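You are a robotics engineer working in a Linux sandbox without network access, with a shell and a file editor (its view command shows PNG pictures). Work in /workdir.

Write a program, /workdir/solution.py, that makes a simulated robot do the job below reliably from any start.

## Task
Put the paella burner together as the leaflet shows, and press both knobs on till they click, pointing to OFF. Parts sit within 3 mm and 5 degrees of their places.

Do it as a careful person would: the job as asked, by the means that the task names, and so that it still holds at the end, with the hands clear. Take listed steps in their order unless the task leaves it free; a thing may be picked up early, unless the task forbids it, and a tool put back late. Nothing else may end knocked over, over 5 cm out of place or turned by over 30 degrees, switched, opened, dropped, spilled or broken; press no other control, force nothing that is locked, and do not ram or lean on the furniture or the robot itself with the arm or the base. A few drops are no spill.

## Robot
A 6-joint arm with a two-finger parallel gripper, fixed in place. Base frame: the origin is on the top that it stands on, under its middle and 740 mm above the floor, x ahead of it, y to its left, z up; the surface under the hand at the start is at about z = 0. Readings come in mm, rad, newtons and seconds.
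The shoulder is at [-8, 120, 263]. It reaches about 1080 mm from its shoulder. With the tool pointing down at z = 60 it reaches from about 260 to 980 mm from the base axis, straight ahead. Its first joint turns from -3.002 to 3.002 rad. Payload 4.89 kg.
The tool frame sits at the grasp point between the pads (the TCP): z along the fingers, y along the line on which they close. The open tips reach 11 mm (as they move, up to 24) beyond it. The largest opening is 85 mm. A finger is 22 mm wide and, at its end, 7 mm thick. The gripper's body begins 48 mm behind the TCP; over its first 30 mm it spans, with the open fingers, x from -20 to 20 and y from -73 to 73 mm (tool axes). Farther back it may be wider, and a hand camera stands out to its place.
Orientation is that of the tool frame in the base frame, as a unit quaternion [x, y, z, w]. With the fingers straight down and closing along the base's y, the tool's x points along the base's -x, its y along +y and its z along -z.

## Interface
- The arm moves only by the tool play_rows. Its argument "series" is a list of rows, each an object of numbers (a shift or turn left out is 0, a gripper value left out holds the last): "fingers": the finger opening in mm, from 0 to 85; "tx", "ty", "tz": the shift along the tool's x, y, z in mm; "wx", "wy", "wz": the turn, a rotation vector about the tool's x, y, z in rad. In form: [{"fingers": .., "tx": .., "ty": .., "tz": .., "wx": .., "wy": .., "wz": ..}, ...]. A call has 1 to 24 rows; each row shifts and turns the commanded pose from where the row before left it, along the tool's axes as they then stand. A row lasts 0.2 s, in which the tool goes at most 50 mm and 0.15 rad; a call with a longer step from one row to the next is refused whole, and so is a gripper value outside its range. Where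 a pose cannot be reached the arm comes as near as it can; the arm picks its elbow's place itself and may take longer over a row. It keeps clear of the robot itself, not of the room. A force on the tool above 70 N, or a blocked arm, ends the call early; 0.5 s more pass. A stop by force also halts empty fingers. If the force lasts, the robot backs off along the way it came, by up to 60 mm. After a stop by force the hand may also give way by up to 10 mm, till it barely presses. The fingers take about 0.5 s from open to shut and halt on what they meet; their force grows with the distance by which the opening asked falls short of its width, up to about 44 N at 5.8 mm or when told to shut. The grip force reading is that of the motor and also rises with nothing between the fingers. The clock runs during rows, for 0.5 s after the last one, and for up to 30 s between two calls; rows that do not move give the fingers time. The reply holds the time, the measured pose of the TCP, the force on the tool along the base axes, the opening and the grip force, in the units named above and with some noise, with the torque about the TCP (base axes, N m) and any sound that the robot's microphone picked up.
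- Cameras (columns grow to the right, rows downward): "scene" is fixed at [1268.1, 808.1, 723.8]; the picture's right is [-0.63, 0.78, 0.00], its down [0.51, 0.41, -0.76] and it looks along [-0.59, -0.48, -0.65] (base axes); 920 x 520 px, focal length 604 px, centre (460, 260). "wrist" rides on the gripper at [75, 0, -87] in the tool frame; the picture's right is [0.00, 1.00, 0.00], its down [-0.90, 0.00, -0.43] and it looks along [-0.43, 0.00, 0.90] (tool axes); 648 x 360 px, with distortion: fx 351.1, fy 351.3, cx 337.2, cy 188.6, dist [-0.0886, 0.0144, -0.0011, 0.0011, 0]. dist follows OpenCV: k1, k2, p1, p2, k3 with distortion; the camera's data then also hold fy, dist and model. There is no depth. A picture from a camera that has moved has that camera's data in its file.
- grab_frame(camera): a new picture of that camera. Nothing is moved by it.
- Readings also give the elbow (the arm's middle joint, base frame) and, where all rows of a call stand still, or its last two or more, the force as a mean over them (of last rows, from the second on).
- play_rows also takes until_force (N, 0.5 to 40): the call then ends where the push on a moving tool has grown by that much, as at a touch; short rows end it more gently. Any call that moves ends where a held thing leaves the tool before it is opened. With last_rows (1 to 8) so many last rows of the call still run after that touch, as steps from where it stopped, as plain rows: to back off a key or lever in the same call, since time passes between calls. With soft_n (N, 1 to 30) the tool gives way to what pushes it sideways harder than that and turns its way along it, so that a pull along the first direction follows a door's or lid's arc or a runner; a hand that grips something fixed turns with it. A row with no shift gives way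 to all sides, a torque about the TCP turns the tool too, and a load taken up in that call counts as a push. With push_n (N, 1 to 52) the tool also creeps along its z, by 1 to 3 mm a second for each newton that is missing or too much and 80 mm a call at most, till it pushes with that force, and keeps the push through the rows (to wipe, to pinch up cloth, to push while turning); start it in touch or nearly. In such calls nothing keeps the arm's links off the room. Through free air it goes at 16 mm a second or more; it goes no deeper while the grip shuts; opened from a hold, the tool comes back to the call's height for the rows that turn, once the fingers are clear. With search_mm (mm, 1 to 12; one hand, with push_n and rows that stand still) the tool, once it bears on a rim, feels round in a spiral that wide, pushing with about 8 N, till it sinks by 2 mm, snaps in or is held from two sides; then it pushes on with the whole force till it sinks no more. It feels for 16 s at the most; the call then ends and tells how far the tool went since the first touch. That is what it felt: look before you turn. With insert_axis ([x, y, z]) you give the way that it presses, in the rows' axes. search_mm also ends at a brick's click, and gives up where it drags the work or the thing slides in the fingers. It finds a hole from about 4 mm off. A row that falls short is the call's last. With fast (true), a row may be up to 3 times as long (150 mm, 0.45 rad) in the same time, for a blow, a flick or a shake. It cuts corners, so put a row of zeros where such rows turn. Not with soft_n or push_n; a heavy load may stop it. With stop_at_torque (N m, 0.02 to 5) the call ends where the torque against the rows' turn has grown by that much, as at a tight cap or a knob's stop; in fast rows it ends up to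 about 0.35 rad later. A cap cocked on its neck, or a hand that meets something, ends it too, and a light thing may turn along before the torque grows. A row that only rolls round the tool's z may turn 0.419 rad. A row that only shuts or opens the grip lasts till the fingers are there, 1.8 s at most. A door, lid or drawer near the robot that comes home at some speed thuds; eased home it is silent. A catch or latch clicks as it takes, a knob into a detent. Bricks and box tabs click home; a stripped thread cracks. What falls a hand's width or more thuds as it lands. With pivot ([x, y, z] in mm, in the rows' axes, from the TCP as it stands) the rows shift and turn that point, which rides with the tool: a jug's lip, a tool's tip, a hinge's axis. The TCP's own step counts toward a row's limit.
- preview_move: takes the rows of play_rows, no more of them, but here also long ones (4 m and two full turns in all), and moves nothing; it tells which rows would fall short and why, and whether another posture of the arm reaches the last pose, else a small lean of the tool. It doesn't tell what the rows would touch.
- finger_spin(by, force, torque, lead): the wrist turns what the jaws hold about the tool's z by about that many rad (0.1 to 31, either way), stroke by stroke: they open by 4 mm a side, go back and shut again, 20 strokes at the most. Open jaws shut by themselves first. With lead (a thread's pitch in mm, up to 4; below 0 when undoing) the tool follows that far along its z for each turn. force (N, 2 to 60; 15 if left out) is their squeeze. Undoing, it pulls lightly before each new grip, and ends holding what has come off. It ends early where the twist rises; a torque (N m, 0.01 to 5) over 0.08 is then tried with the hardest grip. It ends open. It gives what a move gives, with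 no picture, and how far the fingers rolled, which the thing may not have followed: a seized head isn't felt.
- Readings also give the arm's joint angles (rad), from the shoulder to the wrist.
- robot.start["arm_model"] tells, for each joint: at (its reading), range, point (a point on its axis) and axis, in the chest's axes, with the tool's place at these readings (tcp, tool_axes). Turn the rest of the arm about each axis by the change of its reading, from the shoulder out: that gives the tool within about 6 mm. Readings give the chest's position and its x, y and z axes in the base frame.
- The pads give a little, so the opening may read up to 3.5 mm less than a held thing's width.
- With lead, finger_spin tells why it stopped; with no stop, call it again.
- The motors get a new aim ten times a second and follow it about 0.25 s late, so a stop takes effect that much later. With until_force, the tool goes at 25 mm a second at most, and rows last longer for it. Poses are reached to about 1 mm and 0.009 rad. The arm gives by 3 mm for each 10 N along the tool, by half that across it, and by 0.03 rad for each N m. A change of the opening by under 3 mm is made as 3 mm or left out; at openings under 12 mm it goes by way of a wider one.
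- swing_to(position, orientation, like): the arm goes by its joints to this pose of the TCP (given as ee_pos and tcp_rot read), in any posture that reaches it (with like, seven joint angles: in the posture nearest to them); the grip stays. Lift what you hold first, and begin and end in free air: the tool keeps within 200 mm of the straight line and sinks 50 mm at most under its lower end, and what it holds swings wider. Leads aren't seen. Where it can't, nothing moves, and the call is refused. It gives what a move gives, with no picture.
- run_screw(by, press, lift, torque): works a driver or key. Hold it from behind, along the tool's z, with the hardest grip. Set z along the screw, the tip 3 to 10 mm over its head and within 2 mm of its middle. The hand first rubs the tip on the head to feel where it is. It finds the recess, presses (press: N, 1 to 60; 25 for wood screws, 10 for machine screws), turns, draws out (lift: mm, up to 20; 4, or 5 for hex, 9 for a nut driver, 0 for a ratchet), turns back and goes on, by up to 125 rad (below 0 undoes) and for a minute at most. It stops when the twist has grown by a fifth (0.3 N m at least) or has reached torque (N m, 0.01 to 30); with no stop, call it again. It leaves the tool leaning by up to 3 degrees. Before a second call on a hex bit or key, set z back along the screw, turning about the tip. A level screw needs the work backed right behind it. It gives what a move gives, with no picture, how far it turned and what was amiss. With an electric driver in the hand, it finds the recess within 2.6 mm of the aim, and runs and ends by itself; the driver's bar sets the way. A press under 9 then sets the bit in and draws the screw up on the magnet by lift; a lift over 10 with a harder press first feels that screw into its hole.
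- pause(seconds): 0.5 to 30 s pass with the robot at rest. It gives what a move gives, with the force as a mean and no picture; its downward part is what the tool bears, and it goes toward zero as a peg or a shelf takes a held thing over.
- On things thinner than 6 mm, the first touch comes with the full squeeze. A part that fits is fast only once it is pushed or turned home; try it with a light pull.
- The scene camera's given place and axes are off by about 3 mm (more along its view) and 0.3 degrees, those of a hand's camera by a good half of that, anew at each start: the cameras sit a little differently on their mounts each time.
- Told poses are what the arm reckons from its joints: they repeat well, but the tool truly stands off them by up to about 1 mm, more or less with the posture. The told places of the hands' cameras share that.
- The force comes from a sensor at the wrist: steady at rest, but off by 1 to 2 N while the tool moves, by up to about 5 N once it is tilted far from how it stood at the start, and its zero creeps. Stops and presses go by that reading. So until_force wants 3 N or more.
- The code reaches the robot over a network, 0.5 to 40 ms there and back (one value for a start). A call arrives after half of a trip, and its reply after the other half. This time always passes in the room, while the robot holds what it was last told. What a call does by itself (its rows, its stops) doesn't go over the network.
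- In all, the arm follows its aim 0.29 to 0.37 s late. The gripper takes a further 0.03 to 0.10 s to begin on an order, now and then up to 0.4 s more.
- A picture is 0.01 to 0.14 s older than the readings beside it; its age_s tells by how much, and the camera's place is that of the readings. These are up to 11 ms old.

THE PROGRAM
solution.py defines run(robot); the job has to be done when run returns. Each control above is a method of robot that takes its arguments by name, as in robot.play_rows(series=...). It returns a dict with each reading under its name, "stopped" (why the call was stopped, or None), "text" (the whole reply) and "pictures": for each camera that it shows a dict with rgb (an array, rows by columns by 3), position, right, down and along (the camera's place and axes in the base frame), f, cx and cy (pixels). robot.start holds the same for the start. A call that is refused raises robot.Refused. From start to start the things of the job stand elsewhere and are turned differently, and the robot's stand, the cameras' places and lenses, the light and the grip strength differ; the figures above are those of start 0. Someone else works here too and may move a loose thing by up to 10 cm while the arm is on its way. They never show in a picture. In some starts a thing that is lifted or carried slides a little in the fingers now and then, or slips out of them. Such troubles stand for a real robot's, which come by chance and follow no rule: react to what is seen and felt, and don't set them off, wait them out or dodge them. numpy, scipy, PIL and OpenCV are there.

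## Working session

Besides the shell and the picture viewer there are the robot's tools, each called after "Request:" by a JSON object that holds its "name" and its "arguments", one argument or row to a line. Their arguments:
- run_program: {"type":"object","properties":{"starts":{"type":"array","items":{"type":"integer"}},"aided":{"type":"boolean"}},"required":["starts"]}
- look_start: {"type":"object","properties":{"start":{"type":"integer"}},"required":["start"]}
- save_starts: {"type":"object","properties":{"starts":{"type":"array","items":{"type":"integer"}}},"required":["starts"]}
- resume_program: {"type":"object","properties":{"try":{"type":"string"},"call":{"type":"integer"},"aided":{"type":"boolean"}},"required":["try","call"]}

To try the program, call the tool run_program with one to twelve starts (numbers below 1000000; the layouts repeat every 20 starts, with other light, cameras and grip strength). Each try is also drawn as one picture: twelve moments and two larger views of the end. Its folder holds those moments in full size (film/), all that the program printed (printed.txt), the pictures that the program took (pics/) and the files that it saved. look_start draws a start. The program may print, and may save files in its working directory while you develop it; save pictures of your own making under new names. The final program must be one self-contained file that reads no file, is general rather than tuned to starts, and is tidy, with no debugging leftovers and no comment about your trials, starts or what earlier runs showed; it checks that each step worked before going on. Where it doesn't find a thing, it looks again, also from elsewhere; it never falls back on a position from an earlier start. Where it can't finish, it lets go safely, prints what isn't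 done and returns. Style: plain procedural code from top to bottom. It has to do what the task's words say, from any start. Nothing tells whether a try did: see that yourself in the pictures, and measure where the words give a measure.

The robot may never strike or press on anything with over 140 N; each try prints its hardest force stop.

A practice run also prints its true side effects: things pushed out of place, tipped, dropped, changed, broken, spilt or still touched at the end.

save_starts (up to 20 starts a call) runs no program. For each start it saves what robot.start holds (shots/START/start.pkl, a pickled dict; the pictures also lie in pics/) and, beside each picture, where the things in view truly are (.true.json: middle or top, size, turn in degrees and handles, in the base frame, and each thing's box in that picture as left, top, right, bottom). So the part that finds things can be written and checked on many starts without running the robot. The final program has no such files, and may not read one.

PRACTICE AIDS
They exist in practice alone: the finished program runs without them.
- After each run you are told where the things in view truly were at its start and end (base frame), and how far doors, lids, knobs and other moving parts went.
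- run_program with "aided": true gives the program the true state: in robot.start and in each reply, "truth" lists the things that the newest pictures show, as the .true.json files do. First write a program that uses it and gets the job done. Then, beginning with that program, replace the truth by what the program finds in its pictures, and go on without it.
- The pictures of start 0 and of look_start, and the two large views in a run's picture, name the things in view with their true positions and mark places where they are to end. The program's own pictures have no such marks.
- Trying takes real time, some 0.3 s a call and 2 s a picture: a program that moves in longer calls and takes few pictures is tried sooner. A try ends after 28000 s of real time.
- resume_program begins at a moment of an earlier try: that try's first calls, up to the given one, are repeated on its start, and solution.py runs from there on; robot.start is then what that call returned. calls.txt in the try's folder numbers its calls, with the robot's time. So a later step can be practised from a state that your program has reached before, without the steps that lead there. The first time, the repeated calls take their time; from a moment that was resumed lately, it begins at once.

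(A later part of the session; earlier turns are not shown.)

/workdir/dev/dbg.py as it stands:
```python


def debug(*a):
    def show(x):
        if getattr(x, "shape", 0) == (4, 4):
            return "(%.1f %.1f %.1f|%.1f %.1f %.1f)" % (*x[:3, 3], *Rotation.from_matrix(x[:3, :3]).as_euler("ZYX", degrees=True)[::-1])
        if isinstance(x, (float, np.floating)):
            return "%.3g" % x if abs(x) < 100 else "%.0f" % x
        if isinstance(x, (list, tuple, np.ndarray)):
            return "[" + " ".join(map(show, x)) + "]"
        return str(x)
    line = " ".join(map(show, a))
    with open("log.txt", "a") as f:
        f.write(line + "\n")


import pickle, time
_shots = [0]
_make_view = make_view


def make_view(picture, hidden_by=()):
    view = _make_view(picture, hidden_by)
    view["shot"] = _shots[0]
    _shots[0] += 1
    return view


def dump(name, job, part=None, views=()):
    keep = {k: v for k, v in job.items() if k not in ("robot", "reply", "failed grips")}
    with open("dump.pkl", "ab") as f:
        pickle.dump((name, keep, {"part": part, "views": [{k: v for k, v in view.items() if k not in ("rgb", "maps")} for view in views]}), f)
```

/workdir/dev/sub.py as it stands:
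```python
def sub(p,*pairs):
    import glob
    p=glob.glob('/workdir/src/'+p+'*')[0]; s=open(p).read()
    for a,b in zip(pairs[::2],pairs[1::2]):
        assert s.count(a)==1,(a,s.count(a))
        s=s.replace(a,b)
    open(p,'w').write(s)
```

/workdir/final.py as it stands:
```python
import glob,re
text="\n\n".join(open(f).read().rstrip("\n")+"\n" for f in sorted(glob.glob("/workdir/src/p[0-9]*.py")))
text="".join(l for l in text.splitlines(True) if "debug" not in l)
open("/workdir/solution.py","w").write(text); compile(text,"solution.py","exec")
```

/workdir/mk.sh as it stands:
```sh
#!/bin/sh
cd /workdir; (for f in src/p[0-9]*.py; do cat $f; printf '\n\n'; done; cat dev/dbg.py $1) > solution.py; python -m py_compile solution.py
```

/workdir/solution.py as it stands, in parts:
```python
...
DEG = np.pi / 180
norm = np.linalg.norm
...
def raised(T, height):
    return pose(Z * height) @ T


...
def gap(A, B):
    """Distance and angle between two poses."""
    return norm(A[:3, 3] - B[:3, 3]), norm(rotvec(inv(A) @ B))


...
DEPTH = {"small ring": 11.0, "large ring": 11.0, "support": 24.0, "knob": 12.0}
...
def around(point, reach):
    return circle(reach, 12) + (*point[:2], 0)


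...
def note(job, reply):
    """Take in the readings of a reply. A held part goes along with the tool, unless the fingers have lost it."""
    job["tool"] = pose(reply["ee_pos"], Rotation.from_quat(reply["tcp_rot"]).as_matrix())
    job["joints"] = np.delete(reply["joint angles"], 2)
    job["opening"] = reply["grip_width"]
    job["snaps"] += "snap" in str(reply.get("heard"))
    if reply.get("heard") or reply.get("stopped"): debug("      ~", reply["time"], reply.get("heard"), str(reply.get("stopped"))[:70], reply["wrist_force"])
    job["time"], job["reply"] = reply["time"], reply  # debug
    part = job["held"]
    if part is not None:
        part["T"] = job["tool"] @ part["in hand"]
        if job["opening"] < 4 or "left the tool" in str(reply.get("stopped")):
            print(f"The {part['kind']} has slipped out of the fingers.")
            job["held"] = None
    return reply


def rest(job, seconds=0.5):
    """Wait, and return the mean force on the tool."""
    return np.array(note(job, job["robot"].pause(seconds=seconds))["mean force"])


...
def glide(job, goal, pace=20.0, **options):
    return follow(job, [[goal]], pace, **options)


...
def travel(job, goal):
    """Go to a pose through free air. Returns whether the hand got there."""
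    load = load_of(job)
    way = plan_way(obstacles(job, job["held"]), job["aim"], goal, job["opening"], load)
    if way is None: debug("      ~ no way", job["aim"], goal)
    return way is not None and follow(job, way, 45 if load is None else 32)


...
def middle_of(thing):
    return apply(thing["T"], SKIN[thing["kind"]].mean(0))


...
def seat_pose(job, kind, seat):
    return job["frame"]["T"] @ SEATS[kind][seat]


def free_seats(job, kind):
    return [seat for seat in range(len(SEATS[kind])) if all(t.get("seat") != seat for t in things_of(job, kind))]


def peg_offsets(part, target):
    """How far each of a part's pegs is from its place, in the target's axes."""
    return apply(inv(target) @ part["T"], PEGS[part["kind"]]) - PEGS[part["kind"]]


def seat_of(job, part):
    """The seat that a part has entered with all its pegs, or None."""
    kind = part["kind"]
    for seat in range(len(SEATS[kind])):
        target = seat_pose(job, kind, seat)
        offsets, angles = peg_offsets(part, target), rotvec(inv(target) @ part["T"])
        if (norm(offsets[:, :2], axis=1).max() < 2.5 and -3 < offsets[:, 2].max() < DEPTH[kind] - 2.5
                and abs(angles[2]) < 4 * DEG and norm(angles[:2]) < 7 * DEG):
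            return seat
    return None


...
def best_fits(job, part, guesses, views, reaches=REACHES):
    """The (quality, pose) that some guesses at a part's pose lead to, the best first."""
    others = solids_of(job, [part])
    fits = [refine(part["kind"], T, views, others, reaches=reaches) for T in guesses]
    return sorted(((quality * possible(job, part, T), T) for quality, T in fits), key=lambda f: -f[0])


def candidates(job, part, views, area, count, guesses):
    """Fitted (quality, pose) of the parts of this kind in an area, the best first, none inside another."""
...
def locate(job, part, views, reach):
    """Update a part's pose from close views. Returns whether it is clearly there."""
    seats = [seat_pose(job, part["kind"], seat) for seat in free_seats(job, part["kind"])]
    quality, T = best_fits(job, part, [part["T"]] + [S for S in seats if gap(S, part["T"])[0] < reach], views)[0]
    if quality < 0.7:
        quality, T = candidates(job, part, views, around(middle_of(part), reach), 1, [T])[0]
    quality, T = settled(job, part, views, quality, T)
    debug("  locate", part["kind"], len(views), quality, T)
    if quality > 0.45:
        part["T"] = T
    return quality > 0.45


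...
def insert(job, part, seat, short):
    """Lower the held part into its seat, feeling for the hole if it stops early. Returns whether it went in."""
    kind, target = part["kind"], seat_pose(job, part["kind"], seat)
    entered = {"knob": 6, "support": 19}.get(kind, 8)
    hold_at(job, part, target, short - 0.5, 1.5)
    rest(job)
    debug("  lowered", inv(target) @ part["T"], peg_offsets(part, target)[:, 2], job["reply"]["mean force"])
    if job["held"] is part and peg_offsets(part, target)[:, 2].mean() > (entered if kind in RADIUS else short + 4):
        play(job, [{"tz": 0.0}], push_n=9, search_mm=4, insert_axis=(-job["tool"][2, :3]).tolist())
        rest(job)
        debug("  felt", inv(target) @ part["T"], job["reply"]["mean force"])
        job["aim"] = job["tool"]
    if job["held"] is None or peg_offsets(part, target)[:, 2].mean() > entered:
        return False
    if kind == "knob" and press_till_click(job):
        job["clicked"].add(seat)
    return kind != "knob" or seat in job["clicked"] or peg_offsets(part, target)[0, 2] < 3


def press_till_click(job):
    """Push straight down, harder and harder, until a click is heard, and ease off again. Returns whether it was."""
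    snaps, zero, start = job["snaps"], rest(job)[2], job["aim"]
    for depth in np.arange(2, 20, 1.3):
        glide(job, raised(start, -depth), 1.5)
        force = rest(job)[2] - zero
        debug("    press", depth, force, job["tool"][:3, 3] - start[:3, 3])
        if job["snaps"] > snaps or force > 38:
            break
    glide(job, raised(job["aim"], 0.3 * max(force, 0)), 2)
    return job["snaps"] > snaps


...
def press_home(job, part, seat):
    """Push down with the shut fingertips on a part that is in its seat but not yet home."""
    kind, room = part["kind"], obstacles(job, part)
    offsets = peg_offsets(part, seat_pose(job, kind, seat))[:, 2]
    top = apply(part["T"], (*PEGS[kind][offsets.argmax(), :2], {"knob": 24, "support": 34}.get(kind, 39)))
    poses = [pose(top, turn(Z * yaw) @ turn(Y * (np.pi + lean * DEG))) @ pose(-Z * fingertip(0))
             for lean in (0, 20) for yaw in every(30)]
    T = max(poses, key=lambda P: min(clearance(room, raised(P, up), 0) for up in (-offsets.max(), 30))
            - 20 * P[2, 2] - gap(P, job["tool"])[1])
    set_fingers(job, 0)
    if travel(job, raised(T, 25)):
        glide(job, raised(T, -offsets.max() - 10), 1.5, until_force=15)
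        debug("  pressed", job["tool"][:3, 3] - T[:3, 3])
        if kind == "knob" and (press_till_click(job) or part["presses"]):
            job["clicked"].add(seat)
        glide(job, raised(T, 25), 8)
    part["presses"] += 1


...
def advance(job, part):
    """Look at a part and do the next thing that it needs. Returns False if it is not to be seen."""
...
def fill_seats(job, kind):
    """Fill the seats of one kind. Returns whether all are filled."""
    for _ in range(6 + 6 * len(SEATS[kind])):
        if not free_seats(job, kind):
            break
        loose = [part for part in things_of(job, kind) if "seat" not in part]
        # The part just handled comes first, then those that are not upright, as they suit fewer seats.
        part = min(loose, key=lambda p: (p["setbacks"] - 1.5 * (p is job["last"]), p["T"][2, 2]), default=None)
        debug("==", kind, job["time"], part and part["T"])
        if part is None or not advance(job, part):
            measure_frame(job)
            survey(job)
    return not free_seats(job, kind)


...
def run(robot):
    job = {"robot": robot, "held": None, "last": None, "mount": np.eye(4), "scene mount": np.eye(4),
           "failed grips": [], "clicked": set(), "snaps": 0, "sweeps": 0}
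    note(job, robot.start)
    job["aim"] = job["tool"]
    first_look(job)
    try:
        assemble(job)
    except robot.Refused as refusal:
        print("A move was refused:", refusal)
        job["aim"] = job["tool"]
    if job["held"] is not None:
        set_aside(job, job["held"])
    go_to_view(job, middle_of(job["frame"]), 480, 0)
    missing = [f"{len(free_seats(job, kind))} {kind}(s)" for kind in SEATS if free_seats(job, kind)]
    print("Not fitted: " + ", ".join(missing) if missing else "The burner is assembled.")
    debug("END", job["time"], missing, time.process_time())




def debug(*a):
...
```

```bash
cd /workdir; cat > /tmp/ed.py <<'EOF'
exec(open('dev/sub.py').read())
sub('p4',
'''        if (norm(offsets[:, :2], axis=1).max() < 2.5 and -3 < offsets[:, 2].max() < DEPTH[kind] - 2.5
                and abs(angles[2]) < 4 * DEG and norm(angles[:2]) < 7 * DEG):
''',
'''        entered = DEPTH[kind] - offsets[:, 2].max()
        if (2.5 < entered < DEPTH[kind] + 5 and norm(offsets[:, :2], axis=1).max() < min(1.8 + 0.3 * entered, 5)
                and abs(angles[2]) < 4 * DEG and norm(angles[:2]) < 7 * DEG):
''',
'''    """Update a part's pose from close views. Returns whether it is clearly there."""
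    seats = [seat_pose(job, part["kind"], seat) for seat in free_seats(job, part["kind"])]
    quality, T = best_fits(job, part, [part["T"]] + [S for S in seats if gap(S, part["T"])[0] < reach], views)[0]
    if quality < 0.7:
        quality, T = candidates(job, part, views, around(middle_of(part), reach), 1, [T])[0]
''',
'''    """Update a part's pose from close views; a fit in another place has to be clearly better. Returns whether it is there."""
    seats = [seat_pose(job, part["kind"], seat) for seat in free_seats(job, part["kind"])]
    quality, T = best_fits(job, part, [part["T"]] + [S for S in seats if gap(S, part["T"])[0] < max(reach, 200)], views)[0]
    if quality < 0.7:
        found = candidates(job, part, views, around(middle_of(part), reach), 1, [T])
        quality, T = max(found, key=lambda f: f[0] - 0.1 * (quality > 0.5 and gap(f[1], T)[0] > 40))
''')
sub('p3', '''    job["snaps"] += "snap" in str(reply.get("heard"))''', '''    job["click"] |= "snap" in str(reply.get("heard"))''')
sub('p6',
'''    entered = {"knob": 6, "support": 19}.get(kind, 8)
    hold_at''', '''    entered, job["click"] = {"knob": 6, "support": 19}.get(kind, 8), False
    hold_at''',
'''    if job["held"] is None or peg_offsets(part, target)[:, 2].mean() > entered:
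        return False
''', '''    if job["held"] is None or (peg_offsets(part, target)[:, 2].mean() > entered and not job["click"]):
        return False
''',
'''    """Push straight down, harder and harder, until a click is heard, and ease off again. Returns whether it was."""
    snaps, zero, start = job["snaps"], rest(job)[2], job["aim"]
    for depth in np.arange(2, 20, 1.3):
        glide(job, raised(start, -depth), 1.5)
        force = rest(job)[2] - zero
        debug("    press", depth, force, job["tool"][:3, 3] - start[:3, 3])
        if job["snaps"] > snaps or force > 38:
            break
    glide(job, raised(job["aim"], 0.3 * max(force, 0)), 2)
    return job["snaps"] > snaps
''', '''    """Push straight down, harder and harder, until a click has been heard, and ease off again. Returns whether it was."""
    force, zero, start = 0, rest(job)[2], job["aim"]
    for depth in np.arange(2, 20, 1.3):
        if job["click"] or force > 38:
            break
        glide(job, raised(start, -depth), 1.5)
        force = rest(job)[2] - zero
        debug("    press", depth, force, job["tool"][:3, 3] - start[:3, 3])
    glide(job, raised(job["aim"], 0.3 * max(force, 0)), 2)
    return job["click"]
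''',
'''    if travel(job, raised(T, 25)):
        glide''', '''    if travel(job, raised(T, 25)):
        job["click"] = False
        glide''',
'''        if part is None or not advance(job, part):''', '''        if part is None or part["setbacks"] > 1 or not advance(job, part):''',
'''"clicked": set(), "snaps": 0, "sweeps": 0}''', '''"clicked": set(), "click": False, "sweeps": 0}''')
EOF
python /tmp/ed.py; grep -n snaps src/*.py; python final.py; awk 'length>128' solution.py; wc solution.py; OMP_NUM_THREADS=1 python /tmp/eq.py; grep -B8 -A14 "snap stopped" runs/033*/log.txt | cut -c1-220
```

```text
 1704 11780 85836 solution.py
TEMPLATES True
GRIPS True
SOLIDS True
SKIN True
RESTS True
SEATS True
unused ['skin', 'SPACING', 'passes_part', 'run']
runs/033_start302/log.txt-  way in 47.9 [0 -50 8.03]
runs/033_start302/log.txt-    in hand 0.876 0 (-0.1 0.7 -0.0|-0.0 0.1 0.0) 12.7
runs/033_start302/log.txt-    frame 0.912 (0.2 -0.3 0.0|-0.0 -0.0 -0.0)
runs/033_start302/log.txt-    in hand 0.896 0 (-0.7 -0.2 -0.0|-0.0 0.1 -0.0) 12.7
runs/033_start302/log.txt-    frame 0.832 (0.0 -0.5 0.0|-0.0 -0.0 0.1)
runs/033_start302/log.txt-    in hand 0.931 0 (0.1 0.4 -0.0|-0.0 0.2 0.0) 12.7
runs/033_start302/log.txt-      ~ 710 None stopped in row 8: the force on the tool changed by as much as was aske [0.6 -0.5 -1.2]
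runs/033_start302/log.txt-  lowered (0.1 0.0 10.1|-0.1 -0.2 0.2) [10.1] [0.54 -0.61 -1.33]
runs/033_start302/log.txt:      ~ 713 snap stopped in row 1: it sank and bears again, or is held from two sides;  [0.5 0.7 -0.3]
runs/033_start302/log.txt-  felt (-0.4 0.3 -0.6|-0.0 -0.3 0.2) [0.4 0.18 -0.48]
runs/033_start302/log.txt-    press 2 5.87 [0 0 0]
runs/033_start302/log.txt-    press 3.3 8.86 [0 0 0]
runs/033_start302/log.txt-    press 4.6 11.8 [0 0 0]
runs/033_start302/log.txt-    press 5.9 17.8 [0 0 0]
runs/033_start302/log.txt-    press 7.2 20.7 [0 0 -0.1]
runs/033_start302/log.txt-    press 8.5 23.5 [0 0.1 -0.1]
runs/033_start302/log.txt-    press 9.8 29.4 [0 0.1 -0.2]
runs/033_start302/log.txt-    press 11.1 32.3 [0.1 0.1 -0.3]
runs/033_start302/log.txt-    press 12.4 35.2 [0.1 0.1 -0.3]
runs/033_start302/log.txt-    press 13.7 38.1 [0.1 0.1 -0.4]
runs/033_start302/log.txt-== knob 741 (404.7 176.7 67.0|0.1 -0.4 177.2)
runs/033_start302/log.txt-  locate knob 1 0.92 (404.8 177.0 67.8|0.1 0.2 177.2)
runs/033_start302/log.txt-  locate knob 2 0.915 (404.6 177.0 67.8|0.2 0.3 177.6)
```

```bash
cd /workdir; ./mk.sh
```

```text
(no output)
```

Request:
{"name": "run_program", "arguments": {
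  "starts": [400,401,402,403,404,405,406,408,415,416,412,419]
}}

```text
start 400: the program ran to its end; ended at 826 s after 540 calls; force stops 0; side effects: none; picture: runs/034_start400/film.png
truly, at the start (base frame, mm): burner frame middle [618.0, 294.0, 43.0], turned -92.0 degrees; small burner ring middle [213.0, 118.0, 20.0], turned -165.0 degrees; large burner ring middle [946.0, 212.0, 20.0], turned -158.0 degrees; pan support middle [38.0, 359.0, 7.0], turned -13.0 degrees; pan support middle [411.0, 272.0, 6.0], turned -91.0 degrees; pan support middle [223.0, 320.0, 35.0], turned 180.0 degrees; gas knob middle [313.0, 238.0, 12.0], turned 13.0 degrees; gas knob middle [344.0, 394.0, 12.0], turned -118.0 degrees; support holder middle [215.0, 365.0, 27.0], turned 180.0 degrees
truly, at the end (base frame, mm): burner frame middle [617.0, 294.0, 43.0], turned -91.0 degrees; small burner ring middle [619.0, 373.0, 76.0], turned -92.0 degrees; large burner ring middle [619.0, 374.0, 76.0], turned -92.0 degrees; pan support middle [524.0, 431.0, 89.0], turned 149.0 degrees; pan support middle [616.0, 263.0, 89.0], turned -91.0 degrees; pan support middle [716.0, 427.0, 89.0], turned 29.0 degrees; gas knob middle [645.0, 173.0, 80.0], turned -92.0 degrees; gas knob middle [585.0, 174.0, 80.0], turned -91.0 degrees
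The support needs another attempt.
The burner is assembled.

start 401: the program ran to its end; ended at 694 s after 431 calls; force stops 0; side effects: none; picture: runs/034_start401/film.png
truly, at the start (base frame, mm): burner frame middle [524.0, 212.0, 43.0], turned 175.0 degrees; small burner ring middle [229.0, 111.0, 20.0], turned -178.0 degrees; large burner ring middle [902.0, 266.0, 20.0], turned -143.0 degrees; pan support middle [223.0, 360.0, 35.0], turned -180.0 degrees; pan support middle [68.0, 379.0, 7.0], turned 1.0 degrees; pan support middle [71.0, 249.0, 6.0], turned 85.0 degrees; gas knob middle [678.0, 412.0, 12.0], turned -160.0 degrees; gas knob middle [302.0, 407.0, 12.0], turned -94.0 degrees; leaflet middle [468.0, -104.0, 133.0], turned -172.0 degrees
truly, at the end (base frame, mm): burner frame middle [524.0, 212.0, 43.0], turned 175.0 degrees; small burner ring middle [604.0, 204.0, 76.0], turned 175.0 degrees; large burner ring middle [603.0, 204.0, 76.0], turned 175.0 degrees; pan support middle [650.0, 104.0, 89.0], turned -65.0 degrees; pan support middle [493.0, 215.0, 89.0], turned 175.0 degrees; pan support middle [668.0, 294.0, 89.0], turned 55.0 degrees; gas knob middle [407.0, 253.0, 80.0], turned 175.0 degrees; gas knob middle [402.0, 193.0, 80.0], turned 175.0 degrees; leaflet middle [468.0, -104.0, 133.0], turned -172.0 degrees
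The small ring needs another attempt.
The burner is assembled.

start 402: the program ran to its end; ended at 652 s after 418 calls; force stops 0; side effects: none; picture: runs/034_start402/film.png
truly, at the start (base frame, mm): burner frame middle [527.0, 199.0, 43.0], turned 177.0 degrees; small burner ring middle [226.0, 142.0, 20.0], turned -160.0 degrees; large burner ring middle [909.0, 219.0, 20.0], turned 120.0 degrees; pan support middle [60.0, 337.0, 6.0], turned 137.0 degrees; pan support middle [269.0, 399.0, 7.0], turned 169.0 degrees; pan support middle [247.0, 269.0, 35.0], turned -178.0 degrees; gas knob middle [598.0, 392.0, 12.0], turned -58.0 degrees; gas knob middle [348.0, 389.0, 12.0], turned 132.0 degrees; leaflet middle [494.0, -105.0, 133.0], turned -169.0 degrees; support holder middle [237.0, 314.0, 27.0], turned -178.0 degrees
truly, at the end (base frame, mm): burner frame middle [527.0, 199.0, 43.0], turned 177.0 degrees; small burner ring middle [607.0, 193.0, 76.0], turned 177.0 degrees; large burner ring middle [607.0, 194.0, 76.0], turned 177.0 degrees; pan support middle [496.0, 200.0, 89.0], turned 177.0 degrees; pan support middle [656.0, 95.0, 89.0], turned -63.0 degrees; pan support middle [667.0, 287.0, 89.0], turned 57.0 degrees; gas knob middle [405.0, 176.0, 80.0], turned 177.0 degrees; gas knob middle [408.0, 236.0, 80.0], turned 177.0 degrees; leaflet middle [494.0, -105.0, 133.0], turned -169.0 degrees
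The support has slipped out of the fingers.
The support needs another attempt.
The support has slipped out of the fingers.
The support needs another attempt.
The burner is assembled.

start 403: the program ran to its end; ended at 763 s after 476 calls; force stops 0; side effects: none; picture: runs/034_start403/film.png
truly, at the start (base frame, mm): burner frame middle [590.0, -155.0, 43.0], turned 3.0 degrees; small burner ring middle [881.0, -71.0, 20.0], turned 6.0 degrees; large burner ring middle [259.0, -190.0, 20.0], turned -95.0 degrees; pan support middle [826.0, -365.0, -13.0], turned -70.0 degrees; pan support middle [1051.0, -215.0, 6.0], turned -38.0 degrees; pan support middle [927.0, -203.0, 6.0], turned -15.0 degrees; gas knob middle [632.0, -354.0, 12.0], turned 139.0 degrees; gas knob middle [720.0, -346.0, 12.0], turned -59.0 degrees; leaflet middle [621.0, 150.0, 133.0], turned 9.0 degrees
truly, at the end (base frame, mm): burner frame middle [591.0, -155.0, 43.0], turned 3.0 degrees; small burner ring middle [511.0, -160.0, 76.0], turned 3.0 degrees; large burner ring middle [511.0, -161.0, 76.0], turned 3.0 degrees; pan support middle [462.0, -259.0, 89.0], turned -117.0 degrees; pan support middle [622.0, -154.0, 89.0], turned 3.0 degrees; pan support middle [450.0, -68.0, 89.0], turned 123.0 degrees; gas knob middle [712.0, -178.0, 80.0], turned 4.0 degrees; gas knob middle [709.0, -118.0, 80.0], turned 3.0 degrees; leaflet middle [621.0, 150.0, 133.0], turned 9.0 degrees
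The burner is assembled.

start 404: the program ran to its end; ended at 660 s after 419 calls; force stops 0; side effects: none; picture: runs/034_start404/film.png
truly, at the start (base frame, mm): burner frame middle [548.0, 212.0, 43.0], turned -176.0 degrees; small burner ring middle [270.0, 128.0, 20.0], turned -165.0 degrees; large burner ring middle [891.0, 198.0, 20.0], turned -176.0 degrees; pan support middle [220.0, 413.0, 6.0], turned 152.0 degrees; pan support middle [223.0, 315.0, 35.0], turned 180.0 degrees; pan support middle [119.0, 207.0, 6.0], turned -117.0 degrees; gas knob middle [320.0, 280.0, 12.0], turned -111.0 degrees; gas knob middle [602.0, 412.0, 12.0], turned -167.0 degrees; support holder middle [215.0, 315.0, 27.0], turned -180.0 degrees
truly, at the end (base frame, mm): burner frame middle [548.0, 212.0, 43.0], turned -176.0 degrees; small burner ring middle [628.0, 217.0, 76.0], turned -176.0 degrees; large burner ring middle [627.0, 217.0, 76.0], turned -176.0 degrees; pan support middle [517.0, 210.0, 89.0], turned -176.0 degrees; pan support middle [690.0, 126.0, 89.0], turned -56.0 degrees; pan support middle [676.0, 317.0, 89.0], turned 64.0 degrees; gas knob middle [426.0, 233.0, 80.0], turned -176.0 degrees; gas knob middle [430.0, 173.0, 80.0], turned -176.0 degrees; leaflet middle [528.0, -79.0, 133.0], turned -176.0 degrees
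The support needs another attempt.
The burner is assembled.

start 405: the program ran to its end; ended at 579 s after 381 calls; force stops 0; side effects: none; picture: runs/034_start405/film.png
truly, at the start (base frame, mm): burner frame middle [561.0, 235.0, 43.0], turned -15.0 degrees; small burner ring middle [244.0, 113.0, 20.0], turned -153.0 degrees; large burner ring middle [934.0, 63.0, 20.0], turned 101.0 degrees; pan support middle [223.0, 360.0, 35.0], turned -180.0 degrees; pan support middle [223.0, 315.0, 35.0], turned -180.0 degrees; pan support middle [147.0, 428.0, 6.0], turned 4.0 degrees; gas knob middle [303.0, 392.0, 12.0], turned 177.0 degrees; gas knob middle [109.0, 323.0, 12.0], turned 130.0 degrees; support holder middle [215.0, 315.0, 27.0], turned -180.0 degrees
truly, at the end (base frame, mm): burner frame middle [561.0, 235.0, 43.0], turned -15.0 degrees; small burner ring middle [484.0, 255.0, 76.0], turned -15.0 degrees; large burner ring middle [484.0, 255.0, 76.0], turned -15.0 degrees; pan support middle [406.0, 178.0, 89.0], turned -135.0 degrees; pan support middle [591.0, 226.0, 89.0], turned -15.0 degrees; pan support middle [457.0, 363.0, 89.0], turned 105.0 degrees; gas knob middle [669.0, 174.0, 80.0], turned -15.0 degrees; gas knob middle [685.0, 232.0, 80.0], turned -15.0 degrees
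The burner is assembled.

start 406: the program ran to its end; ended at 736 s after 453 calls; force stops 0; side effects: none; picture: runs/034_start406/film.png
truly, at the start (base frame, mm): burner frame middle [328.0, -383.0, 42.0], turned 90.0 degrees; small burner ring middle [228.0, -99.0, 20.0], turned 122.0 degrees; large burner ring middle [306.0, -819.0, 20.0], turned 132.0 degrees; pan support middle [474.0, 60.0, 6.0], turned 79.0 degrees; pan support middle [406.0, 30.0, 6.0], turned 96.0 degrees; pan support middle [362.0, 6.0, 6.0], turned 137.0 degrees; gas knob middle [361.0, -166.0, 12.0], turned -137.0 degrees; gas knob middle [493.0, -152.0, 12.0], turned 113.0 degrees; leaflet middle [-2.0, -471.0, 133.0], turned 94.0 degrees
truly, at the end (base frame, mm): burner frame middle [328.0, -383.0, 42.0], turned 90.0 degrees; small burner ring middle [327.0, -463.0, 76.0], turned 89.0 degrees; large burner ring middle [328.0, -463.0, 76.0], turned 90.0 degrees; pan support middle [231.0, -517.0, 89.0], turned -150.0 degrees; pan support middle [329.0, -352.0, 89.0], turned 90.0 degrees; pan support middle [423.0, -519.0, 89.0], turned -30.0 degrees; gas knob middle [299.0, -263.0, 80.0], turned 90.0 degrees; gas knob middle [359.0, -263.0, 80.0], turned 90.0 degrees
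The support needs another attempt.
The burner is assembled.

start 408: the program ran to its end; ended at 728 s after 447 calls; force stops 0; side effects: none; picture: runs/034_start408/film.png
truly, at the start (base frame, mm): burner frame middle [515.0, 285.0, 43.0], turned 180.0 degrees; small burner ring middle [220.0, 182.0, 20.0], turned -148.0 degrees; large burner ring middle [873.0, 281.0, 20.0], turned -128.0 degrees; pan support middle [251.0, 418.0, 34.0], turned 138.0 degrees; pan support middle [99.0, 340.0, 7.0], turned -24.0 degrees; pan support middle [240.0, 320.0, 35.0], turned -178.0 degrees; gas knob middle [485.0, 481.0, 12.0], turned -46.0 degrees; gas knob middle [61.0, 420.0, 12.0], turned -94.0 degrees; leaflet middle [520.0, -70.0, 133.0], turned 177.0 degrees; support holder middle [230.0, 364.0, 27.0], turned -178.0 degrees
truly, at the end (base frame, mm): burner frame middle [515.0, 285.0, 43.0], turned 180.0 degrees; small burner ring middle [595.0, 285.0, 76.0], turned -180.0 degrees; large burner ring middle [595.0, 286.0, 76.0], turned 180.0 degrees; pan support middle [650.0, 189.0, 89.0], turned -60.0 degrees; pan support middle [484.0, 285.0, 89.0], turned 180.0 degrees; pan support middle [650.0, 381.0, 89.0], turned 60.0 degrees; gas knob middle [395.0, 255.0, 80.0], turned -180.0 degrees; gas knob middle [395.0, 315.0, 80.0], turned -180.0 degrees
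The support has slipped out of the fingers.
The support needs another attempt.
The knob needs another attempt.
The burner is assembled.

start 415: the program ran to its end; ended at 646 s after 413 calls; force stops 0; side effects: none; picture: runs/034_start415/film.png
truly, at the start (base frame, mm): burner frame middle [333.0, -462.0, 42.0], turned 90.0 degrees; small burner ring middle [235.0, -99.0, 20.0], turned 104.0 degrees; large burner ring middle [214.0, -824.0, 20.0], turned 99.0 degrees; pan support middle [438.0, -194.0, 6.0], turned -52.0 degrees; pan support middle [390.0, 19.0, 6.0], turned -3.0 degrees; pan support middle [498.0, -177.0, 6.0], turned -18.0 degrees; gas knob middle [519.0, -382.0, 12.0], turned -133.0 degrees; gas knob middle [486.0, 34.0, 12.0], turned 160.0 degrees; leaflet middle [61.0, -446.0, 133.0], turned 89.0 degrees
truly, at the end (base frame, mm): burner frame middle [333.0, -462.0, 42.0], turned 90.0 degrees; small burner ring middle [334.0, -542.0, 76.0], turned 90.0 degrees; large burner ring middle [334.0, -541.0, 76.0], turned 90.0 degrees; pan support middle [430.0, -597.0, 89.0], turned -30.0 degrees; pan support middle [238.0, -597.0, 89.0], turned -150.0 degrees; pan support middle [333.0, -431.0, 89.0], turned 90.0 degrees; gas knob middle [302.0, -342.0, 80.0], turned 90.0 degrees; gas knob middle [362.0, -341.0, 80.0], turned 90.0 degrees; leaflet middle [61.0, -446.0, 133.0], turned 89.0 degrees
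The burner is assembled.

start 416: the program ran to its end; ended at 640 s after 408 calls; force stops 0; side effects: none; picture: runs/034_start416/film.png
truly, at the start (base frame, mm): burner frame middle [309.0, -395.0, 43.0], turned 87.0 degrees; small burner ring middle [200.0, -121.0, 20.0], turned 89.0 degrees; large burner ring middle [314.0, -785.0, 20.0], turned -89.0 degrees; pan support middle [509.0, 27.0, 6.0], turned 69.0 degrees; pan support middle [362.0, 68.0, 7.0], turned -13.0 degrees; pan support middle [364.0, -52.0, 35.0], turned 89.0 degrees; gas knob middle [492.0, -165.0, 12.0], turned 149.0 degrees; gas knob middle [506.0, -323.0, 12.0], turned 137.0 degrees; support holder middle [409.0, -44.0, 27.0], turned 89.0 degrees
truly, at the end (base frame, mm): burner frame middle [309.0, -395.0, 43.0], turned 87.0 degrees; small burner ring middle [305.0, -475.0, 76.0], turned 87.0 degrees; large burner ring middle [305.0, -474.0, 76.0], turned 87.0 degrees; pan support middle [398.0, -535.0, 89.0], turned -33.0 degrees; pan support middle [311.0, -364.0, 89.0], turned 87.0 degrees; pan support middle [207.0, -525.0, 89.0], turned -153.0 degrees; gas knob middle [345.0, -276.0, 80.0], turned 87.0 degrees; gas knob middle [285.0, -273.0, 80.0], turned 87.0 degrees
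The burner is assembled.

start 412: the program ran to its end; ended at 663 s after 416 calls; force stops 0; side effects: none; picture: runs/034_start412/film.png
truly, at the start (base frame, mm): burner frame middle [561.0, 216.0, 43.0], turned -179.0 degrees; small burner ring middle [243.0, 162.0, 20.0], turned -141.0 degrees; large burner ring middle [922.0, 201.0, 20.0], turned -113.0 degrees; pan support middle [256.0, 396.0, 6.0], turned 117.0 degrees; pan support middle [126.0, 371.0, 6.0], turned -132.0 degrees; pan support middle [203.0, 296.0, 35.0], turned -177.0 degrees; gas knob middle [386.0, 353.0, 12.0], turned -130.0 degrees; gas knob middle [483.0, 415.0, 12.0], turned 11.0 degrees; leaflet middle [621.0, -108.0, 133.0], turned 180.0 degrees
truly, at the end (base frame, mm): burner frame middle [561.0, 216.0, 43.0], turned -179.0 degrees; small burner ring middle [642.0, 218.0, 76.0], turned -179.0 degrees; large burner ring middle [641.0, 218.0, 76.0], turned -179.0 degrees; pan support middle [695.0, 314.0, 89.0], turned 61.0 degrees; pan support middle [530.0, 217.0, 89.0], turned -179.0 degrees; pan support middle [698.0, 122.0, 89.0], turned -59.0 degrees; gas knob middle [441.0, 185.0, 80.0], turned -179.0 degrees; gas knob middle [441.0, 245.0, 80.0], turned -179.0 degrees
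The burner is assembled.

start 419: the program ran to its end; ended at 720 s after 451 calls; force stops 0; side effects: none; picture: runs/034_start419/film.png
truly, at the start (base frame, mm): burner frame middle [553.0, 224.0, 43.0], turned -178.0 degrees; small burner ring middle [210.0, 106.0, 20.0], turned -179.0 degrees; large burner ring middle [953.0, 153.0, 20.0], turned -114.0 degrees; pan support middle [387.0, 421.0, 6.0], turned 1.0 degrees; pan support middle [180.0, 401.0, 6.0], turned 138.0 degrees; pan support middle [223.0, 270.0, 35.0], turned 180.0 degrees; gas knob middle [323.0, 294.0, 12.0], turned -142.0 degrees; gas knob middle [306.0, 378.0, 12.0], turned 165.0 degrees; leaflet middle [564.0, -79.0, 133.0], turned -179.0 degrees
truly, at the end (base frame, mm): burner frame middle [553.0, 224.0, 43.0], turned -178.0 degrees; small burner ring middle [632.0, 228.0, 76.0], turned -178.0 degrees; large burner ring middle [633.0, 227.0, 76.0], turned -178.0 degrees; pan support middle [522.0, 224.0, 89.0], turned -178.0 degrees; pan support middle [685.0, 325.0, 89.0], turned 62.0 degrees; pan support middle [692.0, 134.0, 89.0], turned -58.0 degrees; gas knob middle [434.0, 190.0, 80.0], turned -178.0 degrees; gas knob middle [431.0, 250.0, 80.0], turned -178.0 degrees; leaflet middle [564.0, -79.0, 133.0], turned -179.0 degrees
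The support needs another attempt.
The knob needs another attempt.
The burner is assembled.
```

```bash
cd /workdir; python dev/sum.py 034; cat > dev/chk.py <<'EOF'
EOF
rm dev/chk.py; ls runs/034_start400
```

```text
034_start400 END 826 [] 77.5 S61.8:via s361:felt
034_start401 END 694 [] 80.8 S84:moved(0.00285) S120:via
034_start402 END 652 [] 78.9 s230:via s230:LOST s414:LOST
034_start403 END 763 [] 106 s216:pushNone s216:via s287:via s412:via
034_start404 END 660 [] 83 s224:via s352:moved(0.239)
034_start405 END 579 [] 68 k407:slip k407:felt
034_start406 END 736 [] 105 S60.4:via s366:via s495:moved(0.224) k714:check:support0.515
034_start408 END 728 [] 87.4 S86.5:noway s323:LOST s351:via s483:felt k622:moved(0)
034_start412 END 663 [] 74.6 s288:press s320:via
034_start415 END 646 [] 80 S66.7:via
034_start416 END 640 [] 77.6 S62.4:via
034_start419 END 720 [] 85.9 S83:via s319:moved(0.244) k611:EMPTY
calls.txt
dump.pkl
film
film.png
log.txt
pics
printed.txt
solution.py
```

View /workdir/runs/034_start400/film.png

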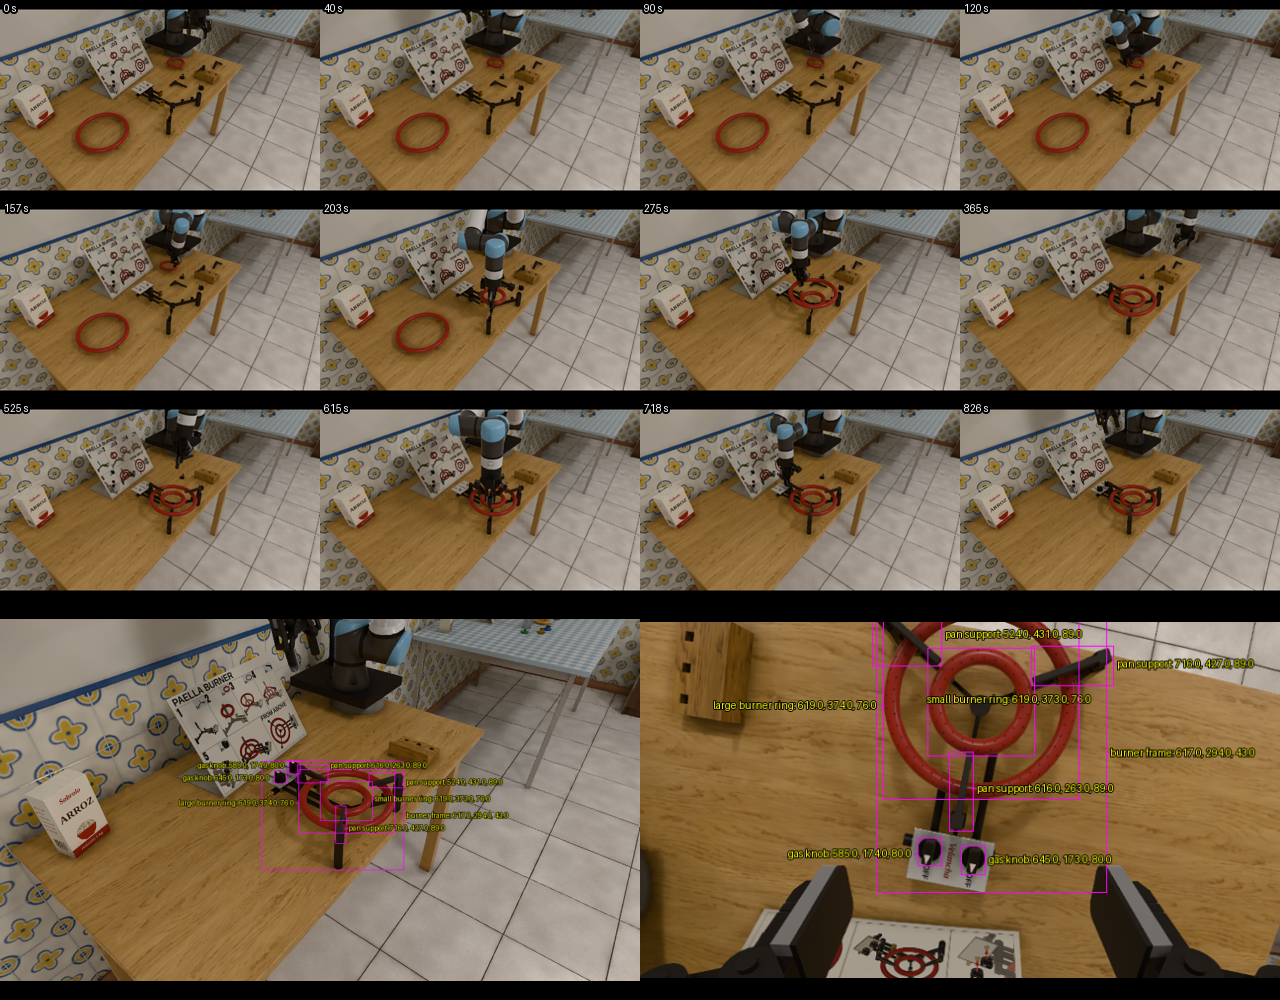

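```bash
cd /workdir; sed -n '/== support 361/,/== support 5/p' runs/034_start400/log.txt | cut -c1-200 | head -70; for s in 404 406 419; do echo "--- $s"; grep -B6 -A7 -E "before grip 0\.2" runs/034_start$s/log.txt | cut -c1-200; done
```

```text
== support 361 (73.8 350.5 22.6|0.1 31.9 167.2)
    settled 0.916 0.916 (0.1 -0.0 -0.2|0.1 -0.1 0.0)
  locate support 1 0.916 (72.9 350.3 22.3|-0.0 32.0 167.1)
    settled 0.925 0.922 (-0.0 0.0 0.3|0.0 0.0 0.0)
  locate support 2 0.922 (72.8 350.5 22.1|-0.0 32.0 167.1)
  state None []
  move [2 1.37 0 16 32 32 0 (54.4 354.7 48.7|180.0 32.0 167.1) (495.1 453.4 84.4|0.1 -0.0 -32.0)]
  before grip 0.922 (-0.0 0.2 0.0|-0.0 -0.0 0.0)
  gripped (-0.7 -0.8 -0.3|-0.1 0.0 -0.1) 16 34.5
    in hand 0.863 0 (-0.2 0.2 0.1|-0.0 -0.2 -0.1) 16
    frame 0.968 (-0.0 -0.2 0.0|0.0 0.0 0.1)
    in hand 0.849 0 (1.0 0.0 0.2|0.0 0.0 -0.0) 16
    frame 1 (0.2 0.2 -0.0|0.0 0.0 0.0)
    in hand 0.857 0 (0.3 0.0 0.0|0.0 0.0 0.0) 16
      ~ 404 None stopped in row 11: the force on the tool changed by as much as was ask [-1.2 -0.3 -1.7]
  lowered (-1.0 0.1 20.8|-0.1 0.2 -0.2) [20.8] [-2.35 1.15 -2.53]
  felt (-2.7 -4.2 -0.5|0.1 -1.3 0.5) [2.62 1.87 7.18]
== support 431 (490.5 450.8 83.9|0.2 -1.3 -31.3)
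  locate support 1 0.769 (493.3 449.5 83.1|0.1 -1.2 -30.9)
  locate support 2 0.846 (491.7 450.5 84.8|0.3 2.8 -31.0)
    frame 0.911 (0.2 -2.4 -0.0|0.0 -0.0 0.7)
  state 2 [(0.5 -0.5 0.4|0.2 2.8 0.1)]
== support 440 (186.4 320.0 28.2|0.5 0.5 0.1)
    settled 0.78 0.778 (0.1 -0.2 0.3|-0.3 -0.1 -0.1)
  locate support 1 0.778 (185.9 319.5 29.5|0.0 0.0 0.1)
    settled 0.749 0.775 (-0.3 -0.1 0.1|-0.4 1.1 -0.0)
  locate support 2 0.775 (186.3 319.3 29.6|0.0 -0.0 -0.0)
  state None []
  move [1 1.25 0 16 32 32 0 (188.3 319.3 62.1|-180.0 -0.0 -0.0) (751.3 446.0 84.6|-0.0 0.1 -151.1)]
  before grip 0.767 (-0.1 -0.0 0.0|0.0 -0.0 0.0)
  gripped (0.4 0.2 0.6|-0.2 0.0 0.1) 16 34.9
    in hand 0.815 0 (-0.9 1.1 -0.1|-0.0 -0.2 -0.1) 16
    frame 0.484 (1.4 0.5 -0.0|-0.0 0.0 -0.3)
  find frame 0.715 (620.7 373.8 -0.6|-0.0 0.0 -91.1)
    frame 0.847 (0.1 -0.5 0.0|0.0 -0.0 -0.0)
    frame 0.5 (1.2 0.4 -0.0|-0.0 0.0 -0.3)
  find frame 0.722 (620.7 373.8 -0.7|-0.0 0.0 -91.2)
    frame 0.85 (0.0 -0.4 0.0|0.0 -0.0 0.0)
    frame 0.484 (0.8 0.1 -0.0|-0.0 0.0 -0.1)
  find frame 0.731 (620.9 373.8 -0.7|-0.0 0.0 -91.1)
    frame 0.847 (0.1 -0.5 0.0|0.0 -0.0 0.0)
    frame 0.5 (1.1 0.3 -0.0|-0.0 0.0 -0.2)
  find frame 0.726 (621.0 373.9 -0.7|-0.0 0.0 -91.1)
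    frame 0.846 (0.1 -0.7 0.0|0.0 -0.0 0.0)
    in hand 0.849 0 (-1.2 -0.7 -0.7|-0.0 -0.2 0.1) 16
      ~ 553 None stopped in row 11: the force on the tool changed by as much as was ask [0.4 2.1 1.9]
  laid (0.1 -0.1 0.4|0.2 0.1 0.0)
== support 558 (450.3 240.0 22.6|0.2 32.1 150.1)
--- 404
    settled 0.721 0.747 (-0.0 -1.8 -0.1|1.6 -0.1 1.7)
  locate support 1 0.747 (184.4 427.3 7.5|-90.0 2.9 -28.1)
    settled 0.644 0.575 (0.7 0.7 -0.7|1.1 -0.2 0.3)
  locate support 2 0.644 (184.8 426.9 8.2|-91.1 2.6 -28.1)
  state None []
  move [0 8.09 2.35 16 32 32 9 (193.1 440.8 26.2|175.8 -51.0 -114.8) (478.4 206.8 84.5|0.0 0.0 4.3)]
  before grip 0.239 (-0.1 0.0 0.1|-0.0 -0.0 0.0)
== support 369 (184.8 426.9 8.2|-91.1 2.6 -28.1)
    settled 0.762 0.759 (-0.0 -0.1 -0.2|2.8 -0.1 0.8)
  locate support 1 0.759 (184.4 427.3 7.5|-90.0 2.9 -28.0)
    settled 0.824 0.822 (0.0 0.1 0.1|-0.4 0.0 -0.2)
  locate support 2 0.822 (184.5 427.3 7.6|-90.0 2.9 -28.0)
  state None []
  move [0 8.24 2.35 16 32 32 9 (192.7 440.9 25.9|175.5 -49.9 -114.6) (478.4 206.8 84.5|0.0 0.0 4.3)]
--- 406
    settled 0.811 0.684 (2.3 -0.0 0.5|-0.5 2.5 2.7)
  locate support 1 0.811 (395.0 67.4 5.2|132.4 -86.3 54.4)
    settled 0.843 0.842 (-0.0 -0.1 0.1|-0.1 0.2 1.4)
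  locate support 2 0.842 (395.9 67.6 7.6|-90.0 2.9 -84.2)
  state None []
  move [0 9.25 2.7 16 32 32 11 (410.1 68.2 23.7|174.2 -59.9 -169.2) (326.9 -313.1 84.3|0.0 -0.1 -90.3)]
  before grip 0.224 (-0.2 0.1 0.1|-0.0 -0.0 0.0)
== support 514 (395.9 67.6 7.6|-90.0 2.9 -84.2)
    settled 0.813 0.796 (-0.0 -0.8 -0.1|-0.6 -0.2 0.8)
  locate support 1 0.796 (395.9 67.9 7.5|-90.0 2.9 -83.9)
    settled 0.846 0.848 (-0.0 -0.0 -0.0|0.1 -0.0 0.2)
  locate support 2 0.848 (395.9 67.9 7.5|-90.0 2.9 -84.0)
  state None []
  move [0 9.27 2.7 16 32 32 11 (410.1 68.6 23.6|174.2 -59.9 -169.0) (326.9 -313.1 84.3|0.0 -0.1 -90.3)]
--- 419
== support 319 (146.7 421.5 7.6|-90.5 1.1 -42.5)
  locate support 1 0.702 (147.9 421.0 7.2|-93.1 -9.7 -41.6)
    settled 0.814 0.816 (0.0 0.0 0.0|0.2 -0.0 0.5)
  locate support 2 0.816 (147.0 421.9 7.8|-90.0 2.9 -42.2)
  state None []
  move [2 7.79 2 16 32 32 9 (158.0 432.5 27.7|176.2 -39.9 -129.8) (700.9 359.6 84.4|0.0 -0.1 -117.7)]
  before grip 0.244 (0.0 0.0 0.1|-0.0 -0.0 0.0)
== support 337 (147.0 421.9 7.8|-90.0 2.9 -42.2)
    settled 0.744 0.747 (-0.0 0.2 0.1|-0.3 -0.1 0.5)
  locate support 1 0.747 (147.2 422.2 7.5|-90.0 2.9 -42.1)
    settled 0.834 0.84 (-0.0 -0.0 0.0|-0.4 0.1 -0.4)
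  locate support 2 0.84 (147.2 421.9 7.5|-90.0 2.9 -42.0)
  state None []
  move [2 7.88 2 16 32 32 9 (158.2 432.5 27.4|176.2 -39.9 -129.6) (700.9 359.6 84.4|0.0 -0.1 -117.7)]
```

```bash
cd /workdir; sed -n '/== knob 611/,/END/p' runs/034_start419/log.txt | cut -c1-200 | head -30;  sed -n '/== knob 407/,/== knob 4[5-9]/p' runs/034_start405/log.txt | cut -c1-200 | head -40; grep -h "before grip" runs/034*/log.txt | awk '{print $3}' | sort -n | tr '\n' ' '
```

```text
== knob 611 (321.4 292.9 -0.3|-0.1 -0.4 -140.1)
    settled 0.805 0.806 (-0.2 0.1 0.6|0.3 0.5 0.5)
  locate knob 1 0.806 (320.9 293.4 -0.5|-0.0 -0.0 -140.7)
    settled 0.813 0.796 (-0.0 0.1 0.1|0.1 0.1 -0.0)
  locate knob 2 0.796 (321.1 293.2 -0.6|-0.0 -0.0 -142.0)
  state None []
  move [1 1.25 0 12.4 28.4 28.4 0 (321.1 293.2 32.0|180.0 -0.0 -142.0) (432.6 189.2 67.5|0.1 0.0 -177.7)]
  before grip 0.771 (-0.1 -0.1 0.1|0.0 -0.0 0.0)
  gripped (-0.1 -0.0 -0.2|0.1 0.0 -0.1) 0 28.6
== knob 639 (321.1 293.2 -0.6|-0.0 -0.0 -142.0)
    settled 0.935 0.947 (-0.0 0.0 -1.2|-0.2 -0.1 0.2)
  locate knob 1 0.947 (297.1 248.6 -0.5|0.0 0.0 -166.6)
    settled 0.922 0.918 (0.0 -0.1 0.1|-0.3 0.0 -0.0)
  locate knob 2 0.918 (297.1 248.6 -0.7|0.0 0.0 -166.3)
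  state None []
  move [1 2.22 0.785 12.4 28.4 28.4 0 (303.0 250.1 34.0|-180.0 -15.0 -166.3) (432.6 189.2 67.5|0.1 0.0 -177.7)]
  before grip 0.711 (-0.1 -0.2 0.0|0.0 -0.0 -0.0)
  gripped (-0.4 0.9 0.2|0.2 -0.1 0.2) 13.2 35.8
    in hand 0.709 0 (-0.1 -0.0 -0.4|0.0 0.3 0.0) 13.2
    frame 0.967 (0.1 -0.5 -0.0|0.0 0.0 -0.0)
    in hand 0.791 0 (-0.1 -0.3 -0.2|0.0 0.1 0.0) 13.2
    frame 0.911 (0.0 0.2 -0.0|0.0 0.0 -0.0)
    in hand 0.737 0 (0.3 -0.1 -0.0|0.0 0.0 0.0) 13.2
  lowered (-0.5 0.2 1.3|-0.1 0.1 -0.1) [1.28] [-0.32 0.37 6.72]
    press 2 7.16 [0.563 -0.282 1.59]
    press 3.3 10.1 [0.563 -0.282 1.59]
    press 4.6 13.1 [0.563 -0.282 1.49]
      ~ 689 snap None [-5.5 -0.1 22.8]
    press 5.9 16.3 [0.363 -0.182 0.486]
== knob 698 (432.6 189.3 67.5|-0.0 -0.2 -177.9)
== knob 407 (301.3 394.2 0.2|-8.9 -10.3 115.7)
    settled 0.784 0.772 (-0.1 0.1 0.2|2.5 0.1 5.7)
  locate knob 1 0.772 (301.2 393.1 -0.5|-0.0 -0.0 176.9)
    settled 0.822 0.826 (-0.0 -0.1 -0.1|0.1 0.2 -0.0)
  locate knob 2 0.826 (301.5 393.0 -0.3|0.0 -0.0 176.7)
  state None []
  move [0 1.25 0 12.4 28.4 28.4 0 (301.5 393.0 32.3|180.0 0.0 -3.3) (667.9 174.9 67.2|-0.0 0.1 -15.4)]
  before grip 0.837 (0.0 -0.0 0.0|0.0 0.0 -0.0)
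  gripped (-0.2 0.0 0.3|-0.0 -0.3 -0.0) 13 28.7
  way in 45.2 [0 -50 8.68]
    in hand 0.767 0 (0.3 -0.8 -0.2|0.0 0.3 -0.0) 13
    frame 0.87 (0.3 -0.1 -0.0|-0.0 0.0 0.0)
    in hand 0.526 0 (3.5 1.2 1.6|-0.0 -0.4 0.0) 13
    slipped 0.829 0.22 (2.4 1.4 3.7|0.0 -0.6 -0.0) 13
    frame 0.902 (-0.0 0.4 0.0|0.0 -0.0 -0.1)
    in hand 0.839 0 (-0.0 0.1 -0.2|0.0 0.2 -0.0) 13
      ~ 458 None stopped in row 12: the force on the tool changed by as much as was ask [-0.2 -0.7 0.4]
  lowered (0.5 -0.3 6.4|0.0 -0.0 0.0) [6.4] [-0.31 -0.79 0.35]
      ~ 464 None stopped in row 1: it sank and bears again, or is held from two sides;  [0.7 1 1.1]
  felt (-0.1 -0.1 1.9|0.9 -0.5 0.0) [0.68 0.54 1.06]
    press 2 3.81 [0.3 -0.1 -0.1]
    press 3.3 6.18 [0.4 -0.4 -0.1]
    press 4.6 8.04 [0.3 -0.5 -0.2]
    press 5.9 12.4 [0.4 -0.5 -0.3]
      ~ 475 snap None [-3.2 0 14.3]
    press 7.2 13.5 [0.2 0 -1.3]
== knob 483 (668.2 174.9 67.8|1.0 -0.4 -15.3)
0 0.00285 0.224 0.239 0.244 0.441 0.514 0.514 0.538 0.545 0.599 0.602 0.616 0.621 0.627 0.628 0.63 0.635 0.636 0.636 0.642 0.643 0.645 0.649 0.657 0.664 0.67 0.672 0.673 0.674 0.674 0.68 0.685 0.686 0.69 0.694 0.696 0.698 0.701 0.705 0.71 0.711 0.711 0.713 0.717 0.728 0.729 0.73 0.731 0.735 0.742 0.742 0.742 0.756 0.767 0.767 0.771 0.771 0.773 0.781 0.793 0.801 0.802 0.805 0.809 0.815 0.817 0.819 0.82 0.822 0.822 0.825 0.826 0.829 0.831 0.834 0.837 0.842 0.847 0.851 0.857 0.86 0.862 0.863 0.874 0.874 0.874 0.881 0.883 0.883 0.884 0.884 0.884 0.885 0.886 0.892 0.892 0.9 0.901 0.901 0.904 0.912 0.914 0.916 0.918 0.922 0.936 
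```

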